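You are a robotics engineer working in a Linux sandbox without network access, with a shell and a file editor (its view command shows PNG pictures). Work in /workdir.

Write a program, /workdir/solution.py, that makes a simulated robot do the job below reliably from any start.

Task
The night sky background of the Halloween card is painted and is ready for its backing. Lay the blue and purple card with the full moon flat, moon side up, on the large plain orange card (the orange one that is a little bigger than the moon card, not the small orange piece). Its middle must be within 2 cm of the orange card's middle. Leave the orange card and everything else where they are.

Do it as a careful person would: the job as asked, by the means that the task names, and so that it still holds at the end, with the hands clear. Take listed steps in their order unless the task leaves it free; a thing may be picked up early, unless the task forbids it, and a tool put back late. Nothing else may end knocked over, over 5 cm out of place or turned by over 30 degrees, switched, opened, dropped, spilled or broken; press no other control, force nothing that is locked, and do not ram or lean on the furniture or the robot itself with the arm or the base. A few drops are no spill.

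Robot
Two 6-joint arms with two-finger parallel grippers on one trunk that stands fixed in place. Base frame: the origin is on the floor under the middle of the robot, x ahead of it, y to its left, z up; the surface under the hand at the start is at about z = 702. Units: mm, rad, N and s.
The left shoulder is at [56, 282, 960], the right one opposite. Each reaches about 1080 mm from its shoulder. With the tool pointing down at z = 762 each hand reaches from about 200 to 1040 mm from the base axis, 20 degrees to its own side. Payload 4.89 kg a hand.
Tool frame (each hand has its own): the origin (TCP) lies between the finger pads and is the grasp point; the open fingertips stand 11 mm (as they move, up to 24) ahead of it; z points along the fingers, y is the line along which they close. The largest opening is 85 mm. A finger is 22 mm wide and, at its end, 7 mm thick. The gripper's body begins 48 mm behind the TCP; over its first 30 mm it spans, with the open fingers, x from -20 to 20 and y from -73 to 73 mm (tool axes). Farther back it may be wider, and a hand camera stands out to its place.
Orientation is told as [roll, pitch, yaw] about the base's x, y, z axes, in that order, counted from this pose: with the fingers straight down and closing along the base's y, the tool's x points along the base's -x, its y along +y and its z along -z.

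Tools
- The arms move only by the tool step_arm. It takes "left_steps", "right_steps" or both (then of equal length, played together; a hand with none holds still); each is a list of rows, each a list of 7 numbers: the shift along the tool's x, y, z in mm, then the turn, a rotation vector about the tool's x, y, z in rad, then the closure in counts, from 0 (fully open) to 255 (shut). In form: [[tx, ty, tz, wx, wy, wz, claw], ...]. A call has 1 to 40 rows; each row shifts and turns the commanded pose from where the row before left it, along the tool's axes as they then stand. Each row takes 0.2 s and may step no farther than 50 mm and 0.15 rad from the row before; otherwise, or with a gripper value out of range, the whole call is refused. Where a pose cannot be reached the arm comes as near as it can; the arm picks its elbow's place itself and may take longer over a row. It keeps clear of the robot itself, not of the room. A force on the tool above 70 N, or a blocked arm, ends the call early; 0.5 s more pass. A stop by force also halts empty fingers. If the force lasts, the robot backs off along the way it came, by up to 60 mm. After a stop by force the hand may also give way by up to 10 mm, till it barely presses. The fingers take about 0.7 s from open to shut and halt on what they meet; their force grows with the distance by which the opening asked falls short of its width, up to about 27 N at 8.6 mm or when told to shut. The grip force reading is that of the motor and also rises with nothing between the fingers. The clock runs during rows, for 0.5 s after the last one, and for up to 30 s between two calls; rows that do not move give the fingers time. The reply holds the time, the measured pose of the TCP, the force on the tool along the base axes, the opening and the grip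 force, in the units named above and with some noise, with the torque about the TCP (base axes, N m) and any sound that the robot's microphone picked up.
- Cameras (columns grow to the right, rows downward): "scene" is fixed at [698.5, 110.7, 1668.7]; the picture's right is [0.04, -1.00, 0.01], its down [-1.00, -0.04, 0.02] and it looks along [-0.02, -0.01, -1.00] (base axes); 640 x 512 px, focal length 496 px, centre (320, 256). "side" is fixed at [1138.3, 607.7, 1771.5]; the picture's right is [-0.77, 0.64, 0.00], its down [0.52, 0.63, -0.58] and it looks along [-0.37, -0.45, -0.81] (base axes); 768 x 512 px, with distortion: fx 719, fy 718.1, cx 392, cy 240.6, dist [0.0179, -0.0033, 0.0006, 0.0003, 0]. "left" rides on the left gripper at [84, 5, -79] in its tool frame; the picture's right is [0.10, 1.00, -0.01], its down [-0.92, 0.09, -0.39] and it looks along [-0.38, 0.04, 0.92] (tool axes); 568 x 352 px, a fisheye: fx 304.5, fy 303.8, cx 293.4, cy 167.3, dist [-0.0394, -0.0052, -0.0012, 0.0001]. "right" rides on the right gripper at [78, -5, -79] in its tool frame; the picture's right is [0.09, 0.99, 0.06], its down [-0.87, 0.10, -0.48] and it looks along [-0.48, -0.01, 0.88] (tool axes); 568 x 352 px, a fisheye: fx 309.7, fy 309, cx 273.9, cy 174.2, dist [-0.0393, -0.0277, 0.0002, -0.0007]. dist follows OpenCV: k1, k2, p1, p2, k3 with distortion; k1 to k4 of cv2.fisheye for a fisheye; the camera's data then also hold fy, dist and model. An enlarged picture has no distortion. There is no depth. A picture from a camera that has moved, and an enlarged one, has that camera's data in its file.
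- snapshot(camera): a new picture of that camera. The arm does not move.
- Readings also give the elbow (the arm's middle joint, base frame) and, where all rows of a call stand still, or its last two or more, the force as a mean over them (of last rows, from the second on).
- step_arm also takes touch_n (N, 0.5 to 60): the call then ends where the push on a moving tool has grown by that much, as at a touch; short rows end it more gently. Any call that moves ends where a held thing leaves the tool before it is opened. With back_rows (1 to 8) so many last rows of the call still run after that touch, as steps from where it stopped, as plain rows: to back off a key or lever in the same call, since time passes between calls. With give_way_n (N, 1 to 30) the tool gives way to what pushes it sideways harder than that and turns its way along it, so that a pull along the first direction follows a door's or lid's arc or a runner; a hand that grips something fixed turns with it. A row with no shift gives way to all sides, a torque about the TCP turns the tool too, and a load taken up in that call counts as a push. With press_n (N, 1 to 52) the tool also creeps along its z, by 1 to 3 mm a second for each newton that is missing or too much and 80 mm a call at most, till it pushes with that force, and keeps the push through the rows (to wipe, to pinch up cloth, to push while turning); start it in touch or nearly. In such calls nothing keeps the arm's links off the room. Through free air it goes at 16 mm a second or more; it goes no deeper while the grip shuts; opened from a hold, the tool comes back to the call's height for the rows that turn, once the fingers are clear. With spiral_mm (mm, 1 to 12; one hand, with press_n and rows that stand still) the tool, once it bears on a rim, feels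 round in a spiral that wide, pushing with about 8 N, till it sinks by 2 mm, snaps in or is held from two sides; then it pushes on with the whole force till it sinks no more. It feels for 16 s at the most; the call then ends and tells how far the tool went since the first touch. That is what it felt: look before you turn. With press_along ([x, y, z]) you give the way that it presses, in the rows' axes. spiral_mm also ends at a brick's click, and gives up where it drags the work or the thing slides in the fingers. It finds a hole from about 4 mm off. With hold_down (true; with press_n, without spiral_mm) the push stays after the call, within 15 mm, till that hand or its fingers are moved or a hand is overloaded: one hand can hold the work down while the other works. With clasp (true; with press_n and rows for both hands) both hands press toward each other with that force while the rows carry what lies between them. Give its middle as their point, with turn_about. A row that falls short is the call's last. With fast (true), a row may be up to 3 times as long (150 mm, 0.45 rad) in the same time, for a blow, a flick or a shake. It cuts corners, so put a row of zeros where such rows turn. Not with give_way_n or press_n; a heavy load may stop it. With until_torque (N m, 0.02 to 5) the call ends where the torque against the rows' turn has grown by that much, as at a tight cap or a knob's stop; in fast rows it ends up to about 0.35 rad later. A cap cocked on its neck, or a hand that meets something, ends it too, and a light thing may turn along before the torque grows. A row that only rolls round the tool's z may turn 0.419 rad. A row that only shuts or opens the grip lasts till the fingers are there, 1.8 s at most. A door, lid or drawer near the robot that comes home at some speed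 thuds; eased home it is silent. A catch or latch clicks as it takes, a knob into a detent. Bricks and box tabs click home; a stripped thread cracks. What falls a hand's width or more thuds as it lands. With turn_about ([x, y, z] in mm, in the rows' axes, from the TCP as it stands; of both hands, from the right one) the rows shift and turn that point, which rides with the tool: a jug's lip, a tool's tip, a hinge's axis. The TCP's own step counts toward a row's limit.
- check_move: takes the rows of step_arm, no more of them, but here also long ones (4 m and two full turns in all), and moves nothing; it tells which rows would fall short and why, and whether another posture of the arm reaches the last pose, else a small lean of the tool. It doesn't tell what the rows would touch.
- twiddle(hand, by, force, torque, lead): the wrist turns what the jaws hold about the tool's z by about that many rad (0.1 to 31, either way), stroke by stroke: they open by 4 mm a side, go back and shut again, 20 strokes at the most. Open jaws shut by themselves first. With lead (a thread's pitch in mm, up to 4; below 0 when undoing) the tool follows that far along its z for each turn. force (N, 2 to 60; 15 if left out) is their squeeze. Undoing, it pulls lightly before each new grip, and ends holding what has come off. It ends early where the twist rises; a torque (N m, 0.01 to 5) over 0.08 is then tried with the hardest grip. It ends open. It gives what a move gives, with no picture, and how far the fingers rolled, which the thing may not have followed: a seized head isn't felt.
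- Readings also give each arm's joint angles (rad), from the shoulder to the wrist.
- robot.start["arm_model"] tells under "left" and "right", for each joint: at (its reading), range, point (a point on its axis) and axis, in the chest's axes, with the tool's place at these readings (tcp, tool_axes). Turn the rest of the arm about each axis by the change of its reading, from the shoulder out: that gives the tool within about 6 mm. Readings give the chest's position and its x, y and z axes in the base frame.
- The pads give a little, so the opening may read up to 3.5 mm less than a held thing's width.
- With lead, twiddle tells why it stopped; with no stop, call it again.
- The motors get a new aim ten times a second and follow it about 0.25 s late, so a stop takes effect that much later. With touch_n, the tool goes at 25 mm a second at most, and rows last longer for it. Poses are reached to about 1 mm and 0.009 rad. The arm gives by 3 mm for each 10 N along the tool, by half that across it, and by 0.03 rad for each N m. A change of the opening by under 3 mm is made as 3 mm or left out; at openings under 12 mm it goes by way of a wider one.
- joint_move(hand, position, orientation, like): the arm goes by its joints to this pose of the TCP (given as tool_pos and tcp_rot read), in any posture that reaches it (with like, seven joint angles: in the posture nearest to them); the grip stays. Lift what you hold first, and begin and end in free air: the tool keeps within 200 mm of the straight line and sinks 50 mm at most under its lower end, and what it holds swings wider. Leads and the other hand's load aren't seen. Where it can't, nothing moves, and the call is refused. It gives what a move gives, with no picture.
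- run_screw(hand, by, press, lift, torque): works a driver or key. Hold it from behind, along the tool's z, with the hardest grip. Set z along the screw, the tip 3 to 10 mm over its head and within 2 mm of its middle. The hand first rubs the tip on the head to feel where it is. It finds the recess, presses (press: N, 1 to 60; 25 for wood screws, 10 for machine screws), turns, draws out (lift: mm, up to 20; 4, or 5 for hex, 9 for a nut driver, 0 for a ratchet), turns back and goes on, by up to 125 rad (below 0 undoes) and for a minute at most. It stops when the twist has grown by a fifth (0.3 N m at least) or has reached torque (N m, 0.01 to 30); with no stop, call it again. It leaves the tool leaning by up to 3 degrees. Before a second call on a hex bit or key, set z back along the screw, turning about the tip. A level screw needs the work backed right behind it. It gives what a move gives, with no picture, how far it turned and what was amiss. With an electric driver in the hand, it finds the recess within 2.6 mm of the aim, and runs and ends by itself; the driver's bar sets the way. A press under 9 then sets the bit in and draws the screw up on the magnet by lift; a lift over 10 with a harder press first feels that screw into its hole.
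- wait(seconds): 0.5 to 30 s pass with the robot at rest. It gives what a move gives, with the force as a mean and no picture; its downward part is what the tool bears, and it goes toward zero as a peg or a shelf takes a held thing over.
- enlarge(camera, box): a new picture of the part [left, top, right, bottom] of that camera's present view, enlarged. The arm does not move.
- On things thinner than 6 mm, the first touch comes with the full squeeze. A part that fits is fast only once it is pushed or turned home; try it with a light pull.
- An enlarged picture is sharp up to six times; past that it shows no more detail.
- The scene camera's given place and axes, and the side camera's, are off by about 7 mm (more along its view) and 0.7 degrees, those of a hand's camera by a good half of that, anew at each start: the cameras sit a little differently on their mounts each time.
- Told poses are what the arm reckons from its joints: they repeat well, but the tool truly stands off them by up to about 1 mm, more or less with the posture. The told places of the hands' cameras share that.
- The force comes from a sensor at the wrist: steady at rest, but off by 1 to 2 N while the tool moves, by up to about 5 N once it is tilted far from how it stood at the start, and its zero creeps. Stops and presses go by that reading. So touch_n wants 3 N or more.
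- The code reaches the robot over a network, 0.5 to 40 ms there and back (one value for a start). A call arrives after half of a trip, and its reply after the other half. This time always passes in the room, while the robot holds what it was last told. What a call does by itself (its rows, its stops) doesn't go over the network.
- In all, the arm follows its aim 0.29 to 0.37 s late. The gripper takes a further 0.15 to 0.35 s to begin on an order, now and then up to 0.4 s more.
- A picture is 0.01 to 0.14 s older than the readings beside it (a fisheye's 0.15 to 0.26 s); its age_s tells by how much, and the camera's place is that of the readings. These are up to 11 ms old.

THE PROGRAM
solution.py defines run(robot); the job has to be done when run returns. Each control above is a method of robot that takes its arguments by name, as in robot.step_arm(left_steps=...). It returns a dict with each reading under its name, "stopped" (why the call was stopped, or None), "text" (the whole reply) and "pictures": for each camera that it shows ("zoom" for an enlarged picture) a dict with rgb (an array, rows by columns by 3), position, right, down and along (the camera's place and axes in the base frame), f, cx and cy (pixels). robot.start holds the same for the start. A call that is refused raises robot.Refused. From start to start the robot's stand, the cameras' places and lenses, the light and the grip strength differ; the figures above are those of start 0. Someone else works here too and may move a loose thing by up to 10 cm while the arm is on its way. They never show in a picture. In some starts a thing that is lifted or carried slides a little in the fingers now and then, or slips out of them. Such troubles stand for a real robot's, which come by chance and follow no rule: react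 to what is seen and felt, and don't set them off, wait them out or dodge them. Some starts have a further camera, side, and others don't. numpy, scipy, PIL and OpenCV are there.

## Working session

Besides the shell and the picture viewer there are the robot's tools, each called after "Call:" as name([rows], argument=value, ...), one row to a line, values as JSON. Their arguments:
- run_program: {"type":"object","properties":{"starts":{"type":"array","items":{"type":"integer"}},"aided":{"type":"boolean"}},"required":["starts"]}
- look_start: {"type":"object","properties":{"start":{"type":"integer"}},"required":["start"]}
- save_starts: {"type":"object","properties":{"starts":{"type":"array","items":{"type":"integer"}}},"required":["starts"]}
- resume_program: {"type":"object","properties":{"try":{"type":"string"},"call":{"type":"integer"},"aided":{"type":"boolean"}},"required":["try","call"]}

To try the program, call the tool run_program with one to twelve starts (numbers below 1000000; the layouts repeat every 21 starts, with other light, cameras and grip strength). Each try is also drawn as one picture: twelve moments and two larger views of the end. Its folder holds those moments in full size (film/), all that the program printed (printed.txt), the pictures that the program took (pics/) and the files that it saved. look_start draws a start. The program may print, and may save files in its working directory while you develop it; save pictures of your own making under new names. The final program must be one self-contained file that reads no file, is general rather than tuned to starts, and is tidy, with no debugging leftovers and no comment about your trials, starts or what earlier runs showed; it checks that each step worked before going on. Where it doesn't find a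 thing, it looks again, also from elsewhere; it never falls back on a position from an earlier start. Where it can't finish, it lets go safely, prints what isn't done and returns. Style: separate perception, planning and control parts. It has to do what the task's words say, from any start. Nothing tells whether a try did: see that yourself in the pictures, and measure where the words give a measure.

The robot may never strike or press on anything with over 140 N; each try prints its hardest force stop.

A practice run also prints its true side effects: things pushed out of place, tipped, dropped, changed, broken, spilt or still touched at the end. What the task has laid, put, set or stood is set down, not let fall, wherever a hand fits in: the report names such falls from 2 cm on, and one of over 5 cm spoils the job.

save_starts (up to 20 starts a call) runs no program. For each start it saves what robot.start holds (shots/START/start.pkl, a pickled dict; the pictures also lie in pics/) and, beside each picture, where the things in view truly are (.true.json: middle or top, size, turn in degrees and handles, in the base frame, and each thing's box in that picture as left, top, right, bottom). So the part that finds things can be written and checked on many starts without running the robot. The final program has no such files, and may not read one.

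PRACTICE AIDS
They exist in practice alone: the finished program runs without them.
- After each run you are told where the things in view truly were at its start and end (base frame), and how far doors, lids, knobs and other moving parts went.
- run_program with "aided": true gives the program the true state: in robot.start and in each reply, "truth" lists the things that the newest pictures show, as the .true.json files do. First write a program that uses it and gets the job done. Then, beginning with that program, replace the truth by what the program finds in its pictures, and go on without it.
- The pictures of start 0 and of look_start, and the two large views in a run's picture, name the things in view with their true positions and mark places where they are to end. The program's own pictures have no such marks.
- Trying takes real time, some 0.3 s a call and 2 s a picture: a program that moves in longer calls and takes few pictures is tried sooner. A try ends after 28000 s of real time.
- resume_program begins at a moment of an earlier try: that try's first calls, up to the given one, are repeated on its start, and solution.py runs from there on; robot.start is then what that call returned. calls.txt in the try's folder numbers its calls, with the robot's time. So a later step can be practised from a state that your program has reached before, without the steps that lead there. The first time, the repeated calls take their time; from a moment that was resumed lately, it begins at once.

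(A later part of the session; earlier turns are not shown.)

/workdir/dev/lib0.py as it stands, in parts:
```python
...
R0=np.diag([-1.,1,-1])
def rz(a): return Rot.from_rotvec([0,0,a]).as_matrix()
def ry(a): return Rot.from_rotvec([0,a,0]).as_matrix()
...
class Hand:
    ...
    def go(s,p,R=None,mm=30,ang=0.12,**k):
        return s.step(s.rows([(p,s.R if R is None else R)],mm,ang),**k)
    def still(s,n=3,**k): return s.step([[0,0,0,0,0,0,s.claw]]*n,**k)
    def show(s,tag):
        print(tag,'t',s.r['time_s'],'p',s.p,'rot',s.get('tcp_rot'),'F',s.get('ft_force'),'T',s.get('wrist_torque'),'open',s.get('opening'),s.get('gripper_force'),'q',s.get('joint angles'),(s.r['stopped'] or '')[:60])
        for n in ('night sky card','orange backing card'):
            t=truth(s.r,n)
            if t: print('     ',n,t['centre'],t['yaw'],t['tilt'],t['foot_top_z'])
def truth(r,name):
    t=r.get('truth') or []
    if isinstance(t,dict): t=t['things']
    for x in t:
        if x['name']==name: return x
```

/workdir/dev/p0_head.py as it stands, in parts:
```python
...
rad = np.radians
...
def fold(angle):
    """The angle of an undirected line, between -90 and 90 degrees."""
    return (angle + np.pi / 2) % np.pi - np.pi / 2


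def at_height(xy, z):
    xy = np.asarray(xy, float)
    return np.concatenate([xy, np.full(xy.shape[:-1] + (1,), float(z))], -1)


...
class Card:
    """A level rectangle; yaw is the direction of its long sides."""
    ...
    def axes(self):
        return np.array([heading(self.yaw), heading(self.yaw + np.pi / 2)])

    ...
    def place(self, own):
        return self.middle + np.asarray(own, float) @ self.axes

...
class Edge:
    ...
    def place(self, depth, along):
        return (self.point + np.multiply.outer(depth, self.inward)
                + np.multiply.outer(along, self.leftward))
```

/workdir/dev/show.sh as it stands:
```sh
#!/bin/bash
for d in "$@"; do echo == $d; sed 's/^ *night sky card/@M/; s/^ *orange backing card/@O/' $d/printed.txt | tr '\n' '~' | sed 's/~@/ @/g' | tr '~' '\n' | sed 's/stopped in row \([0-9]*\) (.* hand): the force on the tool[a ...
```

Call:
run_program(starts=[7,20], aided=true)

```text
start 7: the program ran to its end; ended at 87 s after 54 calls; force stops 2, the hardest at 73 N; side effects: backing card was pushed out of place; picture: runs/005_start7/film.png
truly, at the start (base frame, mm): night sky card middle [862.0, 269.0, 794.0], turned -37.0 degrees; orange backing card middle [581.0, 5.0, 788.0], turned -88.0 degrees; white card blank middle [741.0, 508.0, 788.0], turned -71.0 degrees; black card blank middle [806.0, 516.0, 788.0], turned -76.0 degrees; black cardstock strip middle [786.0, -228.0, 788.0], its own corners [[767.0, -178.0, 788.0], [784.0, -281.0, 788.0], [806.0, -277.0, 788.0], [784.0, -176.0, 788.0]], 100% lying open; purple ink pad lid middle [847.0, -75.0, 809.0], turned -58.0 degrees; black cardstock sheet middle [819.0, -222.0, 788.0], its own corners [[784.0, -176.0, 788.0], [806.0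, -277.0, 788.0], [850.0, -270.0, 788.0], [833.0, -167.0, 788.0]], 100% lying open; purple ink pad middle [847.0, -75.0, 801.0], turned -58.0 degrees; orange card blank middle [869.0, 520.0, 788.0], turned -78.0 degrees; white pencil middle [894.0, -45.0, 797.0], turned 142.0 degrees; glass craft board middle [895.0, 159.0, 791.0], turned -84.0 degrees; clear cutting plate middle [849.0, 668.0, 829.0], turned -84.0 degrees; die cutting machine crank middle [733.0, 768.0, 915.0], turned to -0.0 degrees (shut 0.0, open 360.0); paper ghost middle [896.0, 33.0, 794.0], turned -84.0 degrees
truly, at the end (base frame, mm): night sky card middle [572.0, 60.0, 788.0], turned -78.0 degrees; orange backing card middle [597.0, -52.0, 788.0], turned -84.0 degrees; purple ink pad lid middle [847.0, -75.0, 809.0], turned -58.0 degrees; purple ink pad middle [847.0, -75.0, 801.0], turned -58.0 degrees; black cardstock strip middle [786.0, -228.0, 788.0], its own corners [[767.0, -178.0, 788.0], [784.0, -281.0, 788.0], [806.0, -277.0, 788.0], [784.0, -176.0, 788.0]], 100% lying open; white pencil middle [894.0, -45.0, 797.0], turned 142.0 degrees; paper ghost middle [896.0, 33.0, 794.0], turned -84.0 degrees; black cardstock sheet middle [819.0, -222.0, 788.0], its own corners [[784.0, -176.0, 788.0], [806.0, -277.0, 788.0], [850.0, -270.0, 788.0], [833.0, -167.0, 788.0]], 100% lying open; paper pumpkin middle [912.0, 77.0, 794.0], turned -84.0 degrees; crossbones die middle [923.0, -10.0, 794.0], turned -84.0 degrees; fine paint brush middle [919.0, 106.0, 797.0], turned 39.0 degrees; glass craft board middle [895.0, 159.0, 791.0], turned -84.0 degrees; bat die middle [935.0, 18.0, 794.0], turned -84.0 degrees; paper skeleton middle [946.0, 66.0, 794.0], turned -84.0 degrees; tombstone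 die middle [955.0, 6.0, 795.0], turned -84.0 degrees; rosette die middle [966.0, -22.0, 794.0], turned -84.0 degrees
truly, parts that move: die cutting machine crank turns from 0 (shut) to 360 (open) degrees: -0 at the start, -0 to -0 on the way, -0 at the end
788.0] -88.0 0 [787.0, 788.0]
down t 60.6 p [465.3  24.1 789.7] rot [-1.57   0.002  0.61 ] F [ 1.8 -2.2 -1.1] T [-0.06 -0.11 -0.08] open 0.0 31.0 q [ 0.223  0.716  0.     2.363  1.506 -0.834 -1.569] 
      night sky card [546.0, 162.0, 788.0] -77.0 0 [788.0, 788.0]
      orange backing card [581.0, 5.0, 788.0] -88.0 0 [787.0, 788.0]
open t 63.1 p [465.2  24.  789.7] rot [-1.571  0.002  0.619] F [ 1.9 -2.  -1. ] T [-0.05 -0.11 -0.12] open 24.8 0.0 q [ 0.229  0.716  0.     2.365  1.508 -0.848 -1.571] 
      night sky card [546.0, 162.0, 788.0] -77.0 0 [788.0, 788.0]
      orange backing card [581.0, 5.0, 788.0] -88.0 0 [787.0, 788.0]
out t 64.7 p [420.4  18.8 789.8] rot [-1.571  0.     0.621] F [ 2.1 -2.5 -0.9] T [-0.01 -0.09 -0.12] open 24.8 0.1 q [ 0.286  0.712  0.     2.454  1.593 -0.906 -1.571] 
      night sky card [546.0, 162.0, 788.0] -77.0 0 [788.0, 788.0]
      orange backing card [581.0, 5.0, 788.0] -88.0 0 [787.0, 788.0]
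away t 68.5 p [480.5 218.2 990.6] rot [-1.57   0.003  0.62 ] F [ 2.6 -3.1 -1.6] T [-0.11 -0.16 -0.1 ] open 24.8 0.0 q [-0.482 -0.03   0.     2.45   0.852 -0.138 -1.567] 
      night sky card [546.0, 162.0, 788.0] -77.0 0 [788.0, 788.0]
      orange backing card [581.0, 5.0, 788.0] -88.0 0 [787.0, 788.0]
touch t 74.4 p [545.8 162.  809.1] rot [0.002 0.    0.228] F [-0.2 -0.1  1.2] T [-0.02  0.03  0.02] open 52.4 0.5 q [0.696 0.815 0.    1.293 2.108 1.569 0.468] stopped in row 7 (right hand): the force on the tool changed
      night sky card [546.0, 162.0, 788.0] -77.0 0 [788.0, 788.0]
      orange backing card [581.0, 5.0, 788.0] -88.0 0 [787.0, 788.0]
nudge t 80.5 p [564.1  84.  808.9] rot [ 0.005 -0.002  0.229] F [0.  1.2 1.7] T [-0.04  0.06  0.02] open 52.4 1.2 q [0.595 0.721 0.    1.471 2.196 1.566 0.365] 
      night sky card [560.0, 106.0, 788.0] -78.0 0 [788.0, 788.0]
      orange backing card [584.0, -2.0, 788.0] -84.0 0 [788.0, 788.0]
nudge t 85.3 p [582.4   6.3 809. ] rot [ 0.002 -0.002  0.228] F [-1.3  1.3  4.5] T [-0.24 -0.04  0.  ] open 52.4 0.7 q [0.483 0.648 0.    1.607 2.258 1.569 0.255] 
      night sky card [572.0, 60.0, 788.0] -78.0 0 [788.0, 788.0]
      orange backing card [597.0, -51.0, 788.0] -84.0 0 [788.0, 788.0]
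end t 87.0 p [582.2   6.  957.9] rot [ 0.004 -0.002  0.228] F [ 0.4  0.1 -0.5] T [-0.04  0.05  0.02] open 52.4 0.1 q [0.483 0.471 0.    1.463 1.937 1.567 0.255] 
      night sky card [572.0, 60.0, 788.0] -78.0 0 [788.0, 788.0]
      orange backing card [597.0, -52.0, 788.0] -84.0 0 [788.0, 788.0]

start 20: the program ran to its end; ended at 98 s after 54 calls; force stops 5, the hardest at 167 N; side effects: none; picture: runs/005_start20/film.png
truly, at the start (base frame, mm): night sky card middle [906.0, 158.0, 832.0], turned -68.0 degrees; orange backing card middle [520.0, -87.0, 826.0], turned -78.0 degrees; black cardstock strip middle [721.0, -388.0, 826.0], its own corners [[709.0, -328.0, 826.0], [709.0, -448.0, 826.0], [734.0, -448.0, 826.0], [728.0, -328.0, 826.0]], 100% lying open; purple ink pad lid middle [820.0, -226.0, 847.0], turned -67.0 degrees; purple ink pad middle [820.0, -226.0, 839.0], turned -67.0 degrees; black cardstock sheet middle [760.0, -388.0, 826.0], its own corners [[729.0, -328.0, 826.0], [735.0, -448.0, 826.0], [786.0, -448.0, 826.0], [786.0, -328.0, 826.0]], 100% lying open; white card blank middle [809.0, 456.0, 826.0], turned -79.0 degrees; white pencil middle [879.0, -200.0, 836.0], turned 133.0 degrees
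truly, at the end (base frame, mm): night sky card middle [643.0, 104.0, 826.0], turned -78.0 degrees; orange backing card middle [505.0, -97.0, 826.0], turned -73.0 degrees; purple ink pad lid middle [820.0, -226.0, 847.0], turned -67.0 degrees; purple ink pad middle [820.0, -226.0, 839.0], turned -67.0 degrees; black cardstock strip middle [721.0, -388.0, 826.0], its own corners [[709.0, -328.0, 826.0], [709.0, -448.0, 826.0], [734.0, -448.0, 826.0], [728.0, -328.0, 826.0]], 100% lying open; white pencil middle [879.0, -200.0, 836.0], turned 133.0 degrees; paper ghost middle [896.0, -112.0, 832.0], turned -93.0 degrees; black cardstock sheet middle [760.0, -388.0, 826.0], its own corners [[729.0, -328.0, 826.0], [735.0, -448.0, 826.0], [786.0, -448.0, 826.0], [786.0, -328.0, 826.0]], 100% lying open; paper pumpkin middle [922.0, -65.0, 832.0], turned -93.0 degrees; crossbones die middle [918.0, -166.0, 832.0], turned -93.0 degrees; fine paint brush middle [935.0, -34.0, 836.0], turned 29.0 degrees; glass craft board middle [919.0, 32.0, 829.0], turned -93.0 degrees
.8 877.5] rot [-1.457 -0.115  0.632] F [0.  0.3 7.1] T [0.54 0.33 0.1 ] open 0.0 0.0 q [ 0.265  0.372  0.     2.318  0.976 -0.916 -1.773] stopped in row 24 (left hand): the force on the tool passed 
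      night sky card [644.0, 105.0, 826.0] -78.0 0 [826.0, 826.0]
      orange backing card [520.0, -87.0, 826.0] -78.0 0 [826.0, 826.0]
open t 70.1 p [469.3  16.2 877.7] rot [-1.445 -0.115  0.634] F [-1.  -2.2 10.8] T [0.63 0.42 0.26] open 24.5 0.0 q [ 0.271  0.365  0.     2.313  0.948 -0.925 -1.782] 
      night sky card [644.0, 105.0, 826.0] -78.0 0 [826.0, 826.0]
      orange backing card [520.0, -87.0, 826.0] -78.0 0 [826.0, 826.0]
out t 71.7 p [426.7  19.3 878.4] rot [-1.482 -0.119  0.639] F [-0.3  0.   1.9] T [0.14 0.12 0.16] open 24.8 0.1 q [ 0.3    0.326  0.     2.429  1.077 -0.951 -1.752] 
      night sky card [644.0, 105.0, 826.0] -78.0 0 [826.0, 826.0]
      orange backing card [520.0, -87.0, 826.0] -78.0 0 [826.0, 826.0]
away t 75.8 p [ 486.6  219.3 1078.2] rot [-1.48  -0.119  0.637] F [-0.5  0.2  2.2] T [0.16 0.14 0.16] open 24.8 0.0 q [-0.468 -0.119  0.     2.203  0.052 -0.202 -2.143] 
      night sky card [644.0, 105.0, 826.0] -78.0 0 [826.0, 826.0]
      orange backing card [520.0, -87.0, 826.0] -78.0 0 [826.0, 826.0]
touch t 82.1 p [644.3 104.8 846.1] rot [ 0.002 -0.007  0.213] F [-0.2 -0.3  0.9] T [ 0.01 -0.04  0.01] open 52.4 0.3 q [0.56  0.831 0.    1.157 1.995 1.571 0.347] stopped in row 8 (right hand): the force on the tool changed
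      night sky card [644.0, 105.0, 826.0] -78.0 0 [826.0, 826.0]
      orange backing card [520.0, -87.0, 826.0] -78.0 0 [826.0, 826.0]
nudge t 89.8 p [582.3   9.  845.8] rot [ 0.005 -0.002  0.211] F [0.4 2.2 5.2] T [ 0.1  -0.08 -0.04] open 52.7 2.4 q [0.485 0.599 0.    1.58  2.182 1.566 0.274] 
      night sky card [644.0, 104.0, 826.0] -78.0 0 [826.0, 826.0]
      orange backing card [515.0, -90.0, 826.0] -76.0 0 [826.0, 826.0]
nudge t 96.2 p [519.9 -87.3 846.1] rot [0.002 0.    0.213] F [1.  1.8 3.3] T [-0.05  0.    0.03] open 52.4 0.0 q [0.387 0.393 0.    1.92  2.311 1.569 0.175] 
      night sky card [643.0, 104.0, 826.0] -78.0 0 [826.0, 826.0]
      orange backing card [505.0, -97.0, 826.0] -73.0 0 [826.0, 826.0]
end t 97.9 p [519.1 -87.7 995.2] rot [0.002 0.    0.211] F [ 0.1 -0.3 -0.3] T [ 0.06  0.   -0.01] open 52.4 0.0 q [0.387 0.199 0.    1.735 1.934 1.569 0.175] 
      night sky card [643.0, 104.0, 826.0] -78.0 0 [826.0, 826.0]
      orange backing card [505.0, -97.0, 826.0] -73.0 0 [826.0, 826.0]
```

```bash
cd /workdir; dev/show.sh runs/005_start7 runs/005_start20 | sed 's/@O.*//' | grep -v -E '^(open|out|away|nudge|end)'
```

```text
== runs/005_start7
Edge(point=array([746.829, 5. ]), yaw=np.float64(0.11122378770815454)) Edge(point=array([495.659, -4.531]), yaw=np.float64(0.1071881797176419)) [-0.488 -1.751]
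above t 3.6 p [844. 272.2 826.8] rot [-0.52 0.005 1.382] F [ 0.9 -1.9 0. ] T [0.22 0.09 0.09] open 0.0 30.6 q [-0.014 0.777 0. 1.573 2.859 1.466 1.396] @M [862.0, 269.0, 794.0] -37.0 0 [794.0, 794.0] 
touch t 7.7 p [856. 270.4 815.7] rot [-0.527 0.002 1.383] F [ 0.9 -1.8 0.2] T [ 0.19 -0.03 0.09] open 0.0 30.8 q [-0.012 0.817 0. 1.534 2.869 1.468 1.398] STOP10 @M [862.0, 269.0, 794.0] -37.0 0 [794.0, 794.0] 
drag1 t 12.8 p [733.9 256.2 815.5] rot [-0.529 -0.005 1.382] F [ 2.8 -0.7 4.7] T [0.18 0.02 0.06] open 0.0 30.5 q [0.014 0.639 0. 1.92 3.081 1.487 1.419] @M [751.0, 256.0, 794.0] -36.0 0 [794.0, 794.0] 
spot depth -23.968920000268813
touch t 18.0 p [690.6 238.4 813.5] rot [-0.522 0. 1.384] F [ 1.3 -2.7 1.4] T [0.35 0.14 0.15] open 0.0 30.6 q [0.049 0.59 0. 2.028 3.135 1.501 1.45 ] STOP10 @M [750.0, 256.0, 798.0] -36.0 7 [788.0, 808.0] 
drag2 t 21.7 p [648.9 233.2 809.4] rot [-0.526 0. 1.384] F [ 3.6 -1.7 3.7] T [0.27 0.14 0.1 ] open 0.0 30.6 q [0.065 0.552 0. 2.142 3.217 1.51 1.464] @M [750.0, 256.0, 794.0] -36.0 0 [794.0, 794.0] 
drag2 t 24.1 p [607.2 228.3 809.3] rot [-0.527 0. 1.384] F [ 3.2 -1.6 4.4] T [0.22 0. 0.08] open 0.0 30.5 q [0.08 0.506 0. 2.25 3.279 1.518 1.48 ] @M [750.0, 256.0, 794.0] -36.0 0 [794.0, 794.0] 
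drag2 t 26.5 p [565. 223. 809.4] rot [-0.526 0. 1.384] F [ 3.1 -1.3 4.1] T [0.26 0.04 0.09] open 0.0 30.2 q [0.103 0.464 0. 2.354 3.342 1.529 1.497] @M [750.0, 256.0, 794.0] -36.0 0 [794.0, 794.0] 
touch t 31.8 p [750.2 255.6 811.6] rot [-0.002 -0.004 0.907] F [ 0.6 -0.9 0.8] T [0.1 0.12 0.01] open 62.1 0.1 q [0.045 0.712 0. 1.482 2.197 1.573 0.951] STOP4 @M [750.0, 256.0, 794.0] -36.0 0 [794.0, 794.0] 
drag3 t 35.8 p [670.1 223. 809.9] rot [-0.003 0. 0.616] F [ 1.9 -0.3 3.5] T [0.07 0.01 0.02] open 62.4 0.6 q [0.101 0.586 0. 1.717 2.306 1.569 0.717] @M [672.0, 223.0, 792.0] -52.0 3 [787.0, 796.0] 
drag3 t 38.7 p [589.5 191.2 805.4] rot [ 0.002 -0.003 0.302] F [ 2.2 -0.4 3.6] T [0.11 0.11 0. ] open 62.4 1.3 q [0.175 0.482 0. 1.922 2.403 1.573 0.476] @M [620.0, 199.0, 788.0] -63.0 0 [787.0, 788.0] 
drag3 t 41.5 p [507.9 158.6 805.4] rot [ 0. 0. -0.007] F [ 0.7 0.9 12. ] T [-0.06 0.12 0.04] open 62.4 0.7 q [0.267 0.38 0. 2.091 2.471 1.571 0.262] @M [547.0, 162.0, 788.0] -77.0 0 [788.0, 788.0] 
goal [507.51 158.016] -88.0
up t 43.9 p [ 508.4 158. 1053.6] rot [ 0.003 0.004 -0.007] F [ 0.1 -1.1 -0.2] T [ 0.16 0.01 -0.03] open 28.1 0.1 q [0.269 0.049 0. 1.749 1.794 1.573 0.262] @M [546.0, 162.0, 788.0] -77.0 0 [788.0, 788.0] 
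flip t 47.1 p [ 429.5 161.9 1010.3] rot [-1.573 0. 0.806] F [ 1.9 -3.4 -1.1] T [-0.05 -0.13 0.1 ] open 28.1 0.0 q [-0.239 -0.312 0. 2.59 0.71 -0.567 -1.569] @M [546.0, 162.0, 788.0] -77.0 0 [788.0, 788.0] 
every row is in reach
pre t 49.4 p [427.7 161.5 789.4] rot [-1.572 -0.001 0.804] F [ 1.9 -2.5 -1.7] T [-0.1 -0.18 0.01] open 28.1 0.1 q [-0.241 0.805 0. 2.704 1.943 -0.564 -1.567] @M [546.0, 162.0, 788.0] -77.0 0 [788.0, 788.0] 
in t 51.2 p [455.7 163.5 788.1] rot [-1.532 0.038 0.77 ] F [-55.6 -4.7 -6.7] T [ 0.09 0.86 -0.51] open 30.4 7.6 q [-0.237 0.709 0. 2.604 1.667 -0.532 -1.595] @M [546.0, 162.0, 788.0] -77.0 0 [788.0, 788.0] 
shut t 54.0 p [453.5 164.4 783.6] rot [-1.527 0.047 0.768] F [-0.8 -2.6 -0.7] T [-0.07 -0.18 0.01] open 0.0 30.0 q [-0.248 0.723 0. 2.606 1.67 -0.52 -1.599] @M [546.0, 162.0, 788.0] -77.0 0 [788.0, 788.0] 
lift t 56.1 p [459. 164.5 794.2] rot [-1.543 0.035 0.777] F [ 1.8 -1.3 2.7] T [-0.09 -0.25 0.06] open 0.0 30.4 q [-0.236 0.689 0. 2.608 1.67 -0.539 -1.583] STOP7 @M [546.0, 162.0, 788.0] -77.0 0 [788.0, 788.0] 
back 31.882261767856036
over t 59.2 p [462. 22.7 799.3] rot [-1.57 0.002 0.61 ] F [ 1.8 -2.5 -1. ] T [-0.03 -0.08 -0.07] open 0.0 30.4 q [ 0.229 0.682 0. 2.374 1.485 -0.84 -1.569] @M [546.0, 162.0, 788.0] -77.0 0 [788.0, 788.0] 
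down t 60.6 p [465.3 24.1 789.7] rot [-1.57 0.002 0.61 ] F [ 1.8 -2.2 -1.1] T [-0.06 -0.11 -0.08] open 0.0 31.0 q [ 0.223 0.716 0. 2.363 1.506 -0.834 -1.569] @M [546.0, 162.0, 788.0] -77.0 0 [788.0, 788.0] 
touch t 74.4 p [545.8 162. 809.1] rot [0.002 0. 0.228] F [-0.2 -0.1 1.2] T [-0.02 0.03 0.02] open 52.4 0.5 q [0.696 0.815 0. 1.293 2.108 1.569 0.468] STOP7 @M [546.0, 162.0, 788.0] -77.0 0 [788.0, 788.0] 
== runs/005_start20
Edge(point=array([724.168, -87. ]), yaw=np.float64(-0.05477131559792437)) Edge(point=array([438.068, -82.508]), yaw=np.float64(-0.05406580114108776)) [3.013 0.228]
above t 4.0 p [888.2 163.3 863.7] rot [-0.524 0.003 1.271] F [ 0.1 -0.3 1. ] T [0.01 0.03 0.07] open 0.0 33.5 q [0.119 0.852 0. 1.302 2.669 1.478 1.415] @M [940.0, 121.0, 832.0] -68.0 0 [832.0, 832.0] 
touch t 8.4 p [934.5 123. 854.6] rot [-0.527 0.003 1.264] F [ 0.3 -0.2 3.3] T [0.06 0.13 0.05] open 0.0 33.4 q [0.161 0.99 0. 1.058 2.569 1.494 1.447] STOP9 @M [940.0, 121.0, 832.0] -68.0 0 [832.0, 832.0] 
drag1 t 15.1 p [752.4 132.6 854.2] rot [-0.532 0.004 1.263] F [ 1.6 -0.8 4.4] T [ 0.1 -0.01 0.08] open 0.0 32.9 q [0.194 0.653 0. 1.735 2.915 1.51 1.475] @M [766.0, 129.0, 832.0] -68.0 0 [832.0, 832.0] 
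spot depth -38.038029387754776
touch t 20.6 p [693.5 147.3 851. ] rot [-0.522 -0.002 1.273] F [ 0.9 -0.4 2.3] T [0.02 0.06 0.05] open 0.0 32.9 q [0.194 0.56 0. 1.918 2.997 1.52 1.478] STOP10 @M [766.0, 130.0, 836.0] -69.0 6 [826.0, 846.0] 
drag2 t 24.5 p [648.9 150. 848. ] rot [-0.527 -0.002 1.272] F [ 3.7 -0.8 5.3] T [0.03 0.08 0.07] open 0.0 33.4 q [0.204 0.504 0. 2.046 3.075 1.525 1.489] @M [766.0, 130.0, 832.0] -68.0 0 [832.0, 832.0] 
drag2 t 27.1 p [603.1 152.6 848. ] rot [-0.527 -0.002 1.272] F [ 2.7 -0.5 6. ] T [0.02 0.02 0.09] open 0.0 32.6 q [0.218 0.44 0. 2.169 3.135 1.532 1.501] @M [766.0, 130.0, 832.0] -68.0 0 [832.0, 832.0] 
drag2 t 29.8 p [557.8 154.4 848. ] rot [-0.525 -0.002 1.272] F [ 2.7 -0.5 4.7] T [0.03 0.04 0.05] open 0.0 33.0 q [0.237 0.379 0. 2.281 3.183 1.541 1.518] @M [766.0, 130.0, 832.0] -68.0 0 [832.0, 832.0] 
touch t 35.6 p [765.9 129.5 850.3] rot [-0.002 -0.003 0.173] F [-0.2 -0.2 1.3] T [0.04 0. 0.01] open 62.0 0.2 q [0.213 0.777 0. 1.246 2.026 1.571 0.387] STOP3 @M [766.0, 130.0, 832.0] -68.0 0 [832.0, 832.0] 
drag3 t 40.1 p [672.2 111. 847.9] rot [-0.005 -0.009 0.119] F [1.4 0.3 3.1] T [-0.08 0.01 0. ] open 62.0 0.8 q [0.271 0.613 0. 1.55 2.171 1.569 0.389] @M [676.0, 112.0, 830.0] -74.0 3 [826.0, 834.0] 
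drag3 t 43.4 p [577.3 93.7 843.8] rot [0.002 0.005 0.059] F [3.1 0.4 4.7] T [-0.07 -0.01 0.03] open 62.0 1.6 q [0.342 0.48 0. 1.784 2.26 1.571 0.401] @M [644.0, 105.0, 826.0] -78.0 0 [825.0, 826.0] 
drag3 t 46.6 p [482.9 75.3 843.5] rot [ 0. 0.002 -0.002] F [3.3 1.5 5.7] T [-0.06 0.05 0.02] open 62.0 1.6 q [0.436 0.354 0. 1.986 2.339 1.571 0.433] @M [644.0, 105.0, 826.0] -78.0 0 [826.0, 826.0] 
goal [482.163 75.282] -78.0
up t 49.0 p [ 481.3 74.3 1092.1] rot [ 0. 0.005 -0.002] F [ 0.4 -0.2 -0.5] T [ 0.03 0.04 -0.02] open 28.8 0.1 q [0.438 0.094 0. 1.6 1.691 1.569 0.436] @M [644.0, 105.0, 826.0] -78.0 0 [826.0, 826.0] 
flip t 52.3 p [ 514.7 118.9 1048.4] rot [-1.572 -0.002 0.642] F [-0.2 0. 2.5] T [0.2 0.19 0.14] open 28.8 0.1 q [-0.087 -0.031 0. 2.251 0.653 -0.555 -1.569] @M [644.0, 105.0, 826.0] -78.0 0 [826.0, 826.0] 
every row is in reach
pre t 54.2 p [514.8 119.3 890.6] rot [-1.56 0.004 0.642] F [-0.1 -0.9 2.2] T [0.16 0.15 0.21] open 28.8 0.0 q [-0.089 0.372 0. 2.384 1.166 -0.555 -1.585] STOP8 @M [644.0, 105.0, 826.0] -78.0 0 [826.0, 826.0] 
in t 55.6 p [530.2 121. 886.9] rot [-1.512 -0.022 0.649] F [ 3.9 -1. 13.8] T [0.74 0.4 0.04] open 28.5 0.0 q [-0.086 0.379 0. 2.321 1.018 -0.569 -1.688] STOP4 @M [644.0, 105.0, 826.0] -78.0 0 [826.0, 826.0] 
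shut t 58.1 p [528.2 120.1 888.2] rot [-1.534 -0.024 0.651] F [-0.9 -0.3 2.3] T [0.18 0.17 0.24] open 0.0 33.0 q [-0.084 0.38 0. 2.34 1.082 -0.569 -1.653] @M [644.0, 105.0, 826.0] -78.0 0 [826.0, 826.0] 
lift t 60.0 p [543.1 119.7 882.8] rot [-1.485 -0.04 0.667] F [0.3 1.1 5.7] T [0.44 0.26 0.08] open 8.7 1.6 q [-0.07 0.394 0. 2.281 0.955 -0.607 -1.735] STOP7 @M [644.0, 105.0, 826.0] -78.0 0 [826.0, 826.0] 
back 12.951169303793645
over t 62.2 p [503. 63.4 881.3] rot [-1.476 -0.074 0.635] F [-0.2 0.6 7.6] T [0.49 0.41 0.09] open 0.0 0.1 q [ 0.098 0.375 0. 2.314 0.977 -0.745 -1.747] STOP9 @M [644.0, 105.0, 826.0] -78.0 0 [826.0, 826.0] 
down t 67.4 p [470.4 16.8 877.5] rot [-1.457 -0.115 0.632] F [0. 0.3 7.1] T [0.54 0.33 0.1 ] open 0.0 0.0 q [ 0.265 0.372 0. 2.318 0.976 -0.916 -1.773] STOP24 @M [644.0, 105.0, 826.0] -78.0 0 [826.0, 826.0] 
touch t 82.1 p [644.3 104.8 846.1] rot [ 0.002 -0.007 0.213] F [-0.2 -0.3 0.9] T [ 0.01 -0.04 0.01] open 52.4 0.3 q [0.56 0.831 0. 1.157 1.995 1.571 0.347] STOP8 @M [644.0, 105.0, 826.0] -78.0 0 [826.0, 826.0] 
```

View /workdir/runs/005_start7/film.png

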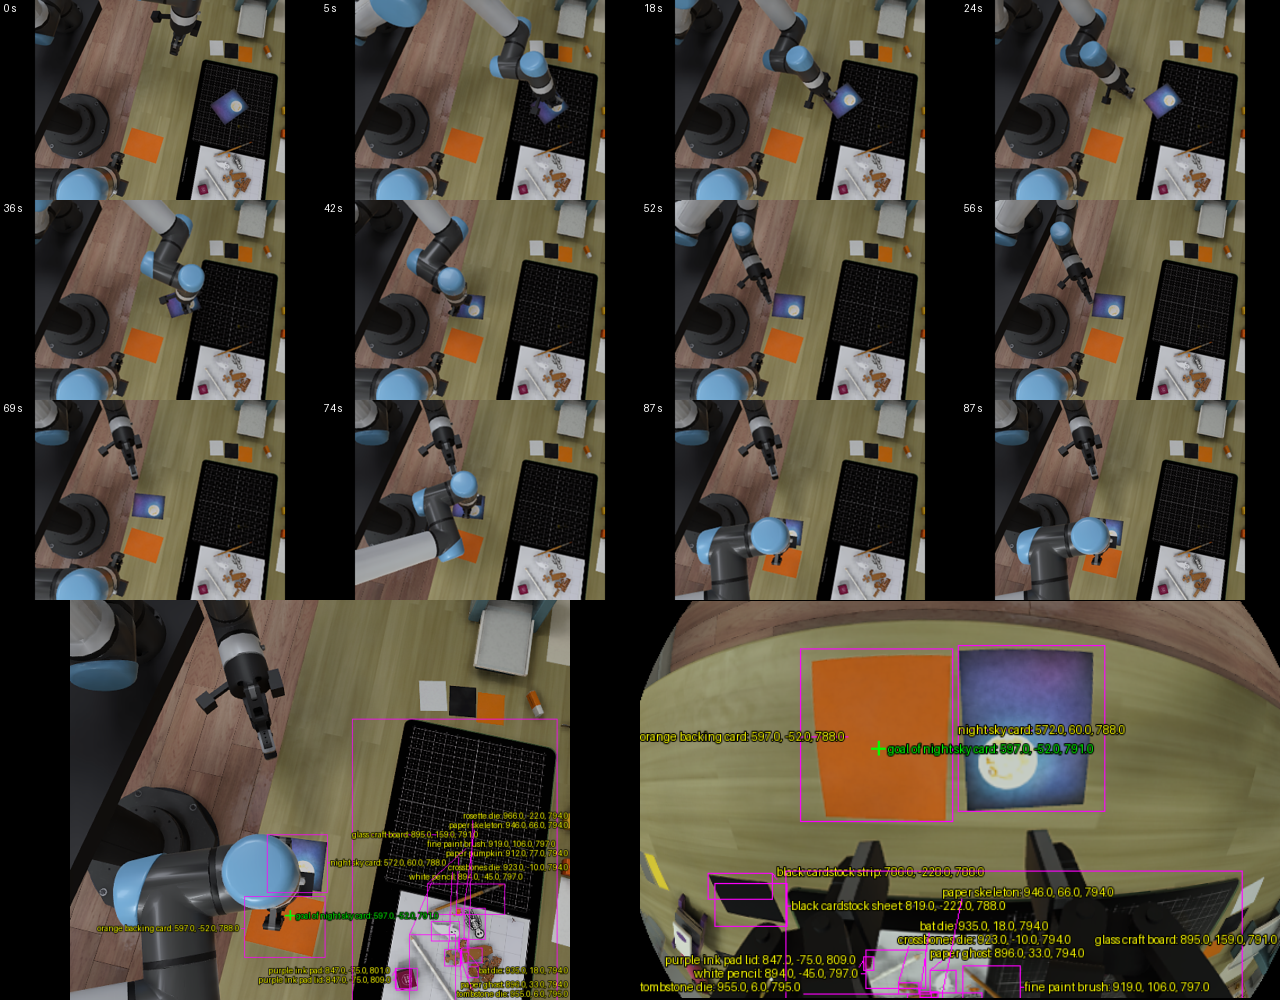

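```bash
cd /workdir; grep -n "49.0" runs/005_start20/calls.txt; cat > dev/e4.py <<'E'
def touch(L,p,R,f=3):
    L.go(p+[0,0,25],R); L.go(p+[0,0,7],R)
    L.go(p+[0,0,-12],R,mm=1.5,touch_n=f); L.show('touch')
def moon(L):
    m=truth(L.r,'night sky card')
    if m is None:
        m=truth(L.robot.snapshot(camera='scene'),'night sky card')
    return Card(np.array(m['centre'][:2]),fold(rad(m['yaw']+90)),m['size'][1],m['size'][0],m['centre'][2])
def run(robot):
    L=Hand(robot,'left')
    z=826
    sgn=1
    for claw,F,mm,lean in ((100,8,2,0),(100,8,6,0),(100,15,4,0),(100,8,3,20),(100,8,3,-15),(255,8,3,0),(100,4,2,0)):
        print('TEST',claw,F,mm,lean)
        M=moon(L); L.claw=claw
        R=rz(M.yaw)@ry(rad(lean)*sgn)@R0
        lead=20 if claw==100 else 24
        front=at_height(M.place([sgn*(M.length/2+(8 if lean>=0 else 8)),0]),z)
        p=front-R@[11*sgn,0,lead]
        if lean>0: p[2]+=22*np.sin(rad(lean))
        touch(L,p,R)
        down=list(map(float,L.R.T@[0,0,-1]))
        L.still(3,press_n=F,press_along=down)
        for i in range(3):
            L.go(L.p-at_height(M.axes[0]*sgn*14,0),mm=mm,press_n=F,press_along=down); L.show('push')
        robot.snapshot(camera='left')
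        L.go(L.p+[0,0,30])
        sgn=-sgn
E
cd dev; cat p0_head.py p1_perc.py lib0.py e4.py > ../solution.py
```

```text
26:26 49.0 s step_arm
```

Call:
resume_program(try="005_start20", call=26, aided=true)

```text
start 20: the program ran to its end; ended at 131 s after 63 calls; force stops 0; side effects: none; picture: runs/006_start20/film.png
truly, at the start (base frame, mm): night sky card middle [906.0, 158.0, 832.0], turned -68.0 degrees; orange backing card middle [520.0, -87.0, 826.0], turned -78.0 degrees; black cardstock strip middle [721.0, -388.0, 826.0], its own corners [[709.0, -328.0, 826.0], [709.0, -448.0, 826.0], [734.0, -448.0, 826.0], [728.0, -328.0, 826.0]], 100% lying open; purple ink pad lid middle [820.0, -226.0, 847.0], turned -67.0 degrees; purple ink pad middle [820.0, -226.0, 839.0], turned -67.0 degrees; black cardstock sheet middle [760.0, -388.0, 826.0], its own corners [[729.0, -328.0, 826.0], [735.0, -448.0, 826.0], [786.0, -448.0, 826.0], [786.0, -328.0, 826.0]], 100% lying open; white card blank middle [809.0, 456.0, 826.0], turned -79.0 degrees; white pencil middle [879.0, -200.0, 836.0], turned 133.0 degrees
truly, at the end (base frame, mm): night sky card middle [722.0, 122.0, 826.0], turned -78.0 degrees; orange backing card middle [520.0, -87.0, 826.0], turned -78.0 degrees; glass craft board middle [902.0, 31.0, 829.0], turned -91.0 degrees; fine paint brush middle [921.0, -34.0, 836.0], turned 31.0 degrees; paper pumpkin middle [909.0, -65.0, 832.0], turned -91.0 degrees; paper ghost middle [884.0, -113.0, 832.0], turned -91.0 degrees; paper skeleton middle [946.0, -83.0, 832.0], turned -91.0 degrees; bat die middle [926.0, -136.0, 832.0], turned -91.0 degrees; white card blank middle [809.0, 456.0, 826.0], turned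 -79.0 degrees; crossbones die middle [908.0, -166.0, 832.0], turned -91.0 degrees; tombstone die middle [948.0, -153.0, 833.0], turned -91.0 degrees; coffin die middle [967.0, -141.0, 832.0], turned -91.0 degrees; black card blank middle [886.0, 452.0, 826.0], turned -82.0 degrees; white pencil middle [871.0, -202.0, 836.0], turned 135.0 degrees; crescent die middle [981.0, -159.0, 832.0], turned -91.0 degrees; purple ink pad lid middle [812.0, -230.0, 847.0], turned -65.0 degrees
96.3  94.3 849. ] rot [0.007 0.002 0.208] F [-0.1 -0.1  0.8] T [0.03 0.   0.  ] open 0.0 34.9 q [0.332 0.503 0.    1.728 2.227 1.574 0.541] stopped in row 7 (left hand): the force on the tool changed 
      night sky card [688.0, 114.0, 826.0] -78.0 0 [826.0, 826.0]
      orange backing card [520.0, -87.0, 826.0] -78.0 0 [826.0, 826.0]
push t 113.6 p [610.4  97.1 849.1] rot [0.004 0.    0.208] F [-1.8 -1.3  8.7] T [ 0.04 -0.04  0.01] open 0.0 35.1 q [0.319 0.524 0.    1.696 2.217 1.573 0.527] 
      night sky card [694.0, 116.0, 826.0] -78.0 0 [826.0, 826.0]
      orange backing card [520.0, -87.0, 826.0] -78.0 0 [826.0, 826.0]
push t 115.2 p [623.9  99.9 849.1] rot [0.005 0.    0.208] F [-1.6 -0.7  8.9] T [ 0.03 -0.02  0.  ] open 0.0 35.2 q [0.309 0.543 0.    1.662 2.203 1.574 0.518] 
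      night sky card [708.0, 118.0, 826.0] -78.0 0 [826.0, 826.0]
      orange backing card [520.0, -87.0, 826.0] -78.0 0 [826.0, 826.0]
push t 116.9 p [638.4 102.9 849.1] rot [0.004 0.    0.208] F [-0.8  0.   9.1] T [-0.05  0.   -0.01] open 0.0 35.0 q [0.298 0.565 0.    1.625 2.189 1.574 0.506] 
      night sky card [722.0, 122.0, 826.0] -78.0 0 [826.0, 826.0]
      orange backing card [520.0, -87.0, 826.0] -78.0 0 [826.0, 826.0]
TEST 100 4 2 0
touch t 121.9 p [813.1 140.9 852.1] rot [-0.002 -0.003  0.208] F [ 0.1 -0.4  1. ] T [0.11 0.03 0.01] open 52.4 0.4 q [0.187 0.871 0.    1.065 1.939 1.571 0.394] stopped in row 4 (left hand): the force on the tool changed 
      night sky card [722.0, 122.0, 826.0] -78.0 0 [826.0, 826.0]
      orange backing card [520.0, -87.0, 826.0] -78.0 0 [826.0, 826.0]
push t 125.4 p [800.8 138.4 851.9] rot [ 0.    -0.005  0.206] F [2.5 0.5 4.5] T [ 0.17  0.04 -0.06] open 52.4 0.7 q [0.194 0.843 0.    1.117 1.967 1.573 0.4  ] 
      night sky card [722.0, 122.0, 826.0] -78.0 0 [826.0, 826.0]
      orange backing card [520.0, -87.0, 826.0] -78.0 0 [826.0, 826.0]
push t 127.7 p [787.4 135.5 852.1] rot [ 0.    -0.005  0.206] F [2.7 0.6 4. ] T [ 0.1   0.08 -0.05] open 52.4 0.9 q [0.201 0.817 0.    1.169 1.99  1.573 0.407] 
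      night sky card [722.0, 122.0, 826.0] -78.0 0 [826.0, 826.0]
      orange backing card [520.0, -87.0, 826.0] -78.0 0 [826.0, 826.0]
push t 129.9 p [774.1 132.9 852. ] rot [ 0.    -0.005  0.208] F [3.5 0.4 5. ] T [ 0.09  0.1  -0.03] open 52.4 0.4 q [0.208 0.789 0.    1.218 2.012 1.573 0.415] 
      night sky card [722.0, 122.0, 826.0] -78.0 0 [826.0, 826.0]
      orange backing card [520.0, -87.0, 826.0] -78.0 0 [826.0, 826.0]
```

```bash
cd /workdir; dev/show.sh $(ls -d runs/* | tail -1) | sed 's/@O.*//; s/q \[[^]]*\]//; s/rot \[[^]]*\]//'
```

```text
== runs/006_start20
TEST 100 8 2 0
touch t 54.0 p [734.9 124.9 852.4]  F [0.2 0. 0.7] T [-0.02 0.05 0.01] open 51.5 0.1  STOP3 @M [644.0, 105.0, 826.0] -78.0 0 [826.0, 826.0] 
push t 57.5 p [724.3 122.1 851.2]  F [4.7 0.3 8.3] T [-0.2 -0.15 0.12] open 52.4 2.2  @M [644.0, 105.0, 826.0] -78.0 0 [826.0, 826.0] 
push t 59.8 p [709. 119. 846.1]  F [ 2. -0.5 3.6] T [0. 0.02 0.02] open 52.1 0.3  @M [644.0, 105.0, 826.0] -78.0 0 [826.0, 826.0] 
push t 62.0 p [696.8 116.3 845.8]  F [4.4 1.5 8. ] T [-0.03 0. 0. ] open 52.1 1.8  @M [643.0, 105.0, 826.0] -78.0 0 [825.0, 826.0] 
TEST 100 8 6 0
touch t 67.6 p [552.3 85. 845.8]  F [0.6 0.2 1.2] T [ 0. 0.08 -0.01] open 51.5 0.0  STOP8 @M [643.0, 105.0, 826.0] -78.0 0 [826.0, 826.0] 
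push t 70.1 p [564.4 88. 845.6]  F [-3.9 -0.4 7.6] T [-0.03 -0.04 -0.03] open 52.1 1.3  @M [649.0, 106.0, 826.0] -78.0 0 [826.0, 826.0] 
push t 71.3 p [579.3 90.7 845.5]  F [-1.3 0.1 6.8] T [-0.03 -0.01 0.02] open 52.1 1.3  @M [663.0, 109.0, 826.0] -78.0 0 [826.0, 826.0] 
push t 72.6 p [593. 93.8 845.9]  F [-1.8 0.1 9.4] T [-0.06 0.04 0.02] open 52.1 1.9  @M [677.0, 112.0, 826.0] -78.0 0 [826.0, 826.0] 
TEST 100 15 4 0
touch t 77.2 p [768.1 131. 852.1]  F [0.1 0. 0.8] T [-0.01 0. 0. ] open 51.5 0.1  STOP3 @M [677.0, 112.0, 826.0] -78.0 0 [826.0, 826.0] 
push t 79.9 p [758.2 128.8 851.9]  F [ 7.7 2.9 15.4] T [ 0.1 0.1 -0.01] open 52.7 3.7  @M [677.0, 112.0, 826.0] -78.0 0 [826.0, 826.0] 
push t 82.1 p [743.8 124.8 849.7]  F [ 5. 1.1 12.6] T [-0.07 0.05 -0.08] open 61.1 3.5  @M [677.0, 112.0, 826.0] -78.0 0 [826.0, 826.0] 
push t 82.9 p [743.3 124.8 852.1]  F [-0.4 -0.5 1.1] T [0.04 0.07 0.03] open 51.5 0.6  stopped in row 2 (left hand): the held thing left the tool; @M [677.0, 112.0, 826.0] -78.0 0 [826.0, 826.0] 
TEST 100 8 3 20
touch t 88.3 p [579.6 90.6 848.3]  F [ 0. -0.4 0.9] T [0.06 0.03 0.06] open 51.5 0.1  STOP7 @M [677.0, 112.0, 826.0] -78.0 0 [826.0, 826.0] 
push t 91.2 p [591.6 92.7 848.1]  F [-4.1 -1.5 8. ] T [0.07 0.2 0.06] open 52.1 1.8  @M [677.0, 112.0, 826.0] -78.0 0 [826.0, 826.0] 
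push t 92.9 p [604.8 95.6 848.1]  F [-4.7 -1.6 7.9] T [0.03 0.08 0.07] open 52.1 1.5  @M [677.0, 112.0, 826.0] -78.0 0 [826.0, 826.0] 
push t 94.5 p [617.5 98. 848.3]  F [-4.7 -1.7 9. ] T [0.02 0.2 0.06] open 52.1 1.9  @M [688.0, 114.0, 826.0] -78.0 0 [826.0, 826.0] 
TEST 100 8 3 -15
touch t 99.2 p [774.2 132.6 854.3]  F [ 0.2 -0.1 1.1] T [0.02 0.04 0.03] open 51.5 0.1  STOP3 @M [688.0, 114.0, 826.0] -78.0 0 [826.0, 826.0] 
push t 102.0 p [762.6 129.6 854. ]  F [5.2 2.2 9.5] T [ 0.08 0.07 -0.02] open 52.1 1.1  @M [688.0, 114.0, 826.0] -78.0 0 [826.0, 826.0] 
push t 103.7 p [748.1 126. 854.3]  F [4. 1. 6.1] T [0.07 0.03 0. ] open 51.5 1.2  @M [688.0, 114.0, 826.0] -78.0 0 [826.0, 826.0] 
push t 105.3 p [734.6 123.7 854.5]  F [5.9 0.6 8.6] T [0.16 0.08 0. ] open 52.1 1.0  @M [688.0, 114.0, 826.0] -78.0 0 [826.0, 826.0] 
TEST 255 8 3 0
touch t 110.7 p [596.3 94.3 849. ]  F [-0.1 -0.1 0.8] T [0.03 0. 0. ] open 0.0 34.9  STOP7 @M [688.0, 114.0, 826.0] -78.0 0 [826.0, 826.0] 
push t 113.6 p [610.4 97.1 849.1]  F [-1.8 -1.3 8.7] T [ 0.04 -0.04 0.01] open 0.0 35.1  @M [694.0, 116.0, 826.0] -78.0 0 [826.0, 826.0] 
push t 115.2 p [623.9 99.9 849.1]  F [-1.6 -0.7 8.9] T [ 0.03 -0.02 0. ] open 0.0 35.2  @M [708.0, 118.0, 826.0] -78.0 0 [826.0, 826.0] 
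push t 116.9 p [638.4 102.9 849.1]  F [-0.8 0. 9.1] T [-0.05 0. -0.01] open 0.0 35.0  @M [722.0, 122.0, 826.0] -78.0 0 [826.0, 826.0] 
TEST 100 4 2 0
touch t 121.9 p [813.1 140.9 852.1]  F [ 0.1 -0.4 1. ] T [0.11 0.03 0.01] open 52.4 0.4  STOP4 @M [722.0, 122.0, 826.0] -78.0 0 [826.0, 826.0] 
push t 125.4 p [800.8 138.4 851.9]  F [2.5 0.5 4.5] T [ 0.17 0.04 -0.06] open 52.4 0.7  @M [722.0, 122.0, 826.0] -78.0 0 [826.0, 826.0] 
push t 127.7 p [787.4 135.5 852.1]  F [2.7 0.6 4. ] T [ 0.1 0.08 -0.05] open 52.4 0.9  @M [722.0, 122.0, 826.0] -78.0 0 [826.0, 826.0] 
push t 129.9 p [774.1 132.9 852. ]  F [3.5 0.4 5. ] T [ 0.09 0.1 -0.03] open 52.4 0.4  @M [722.0, 122.0, 826.0] -78.0 0 [826.0, 826.0] 
```

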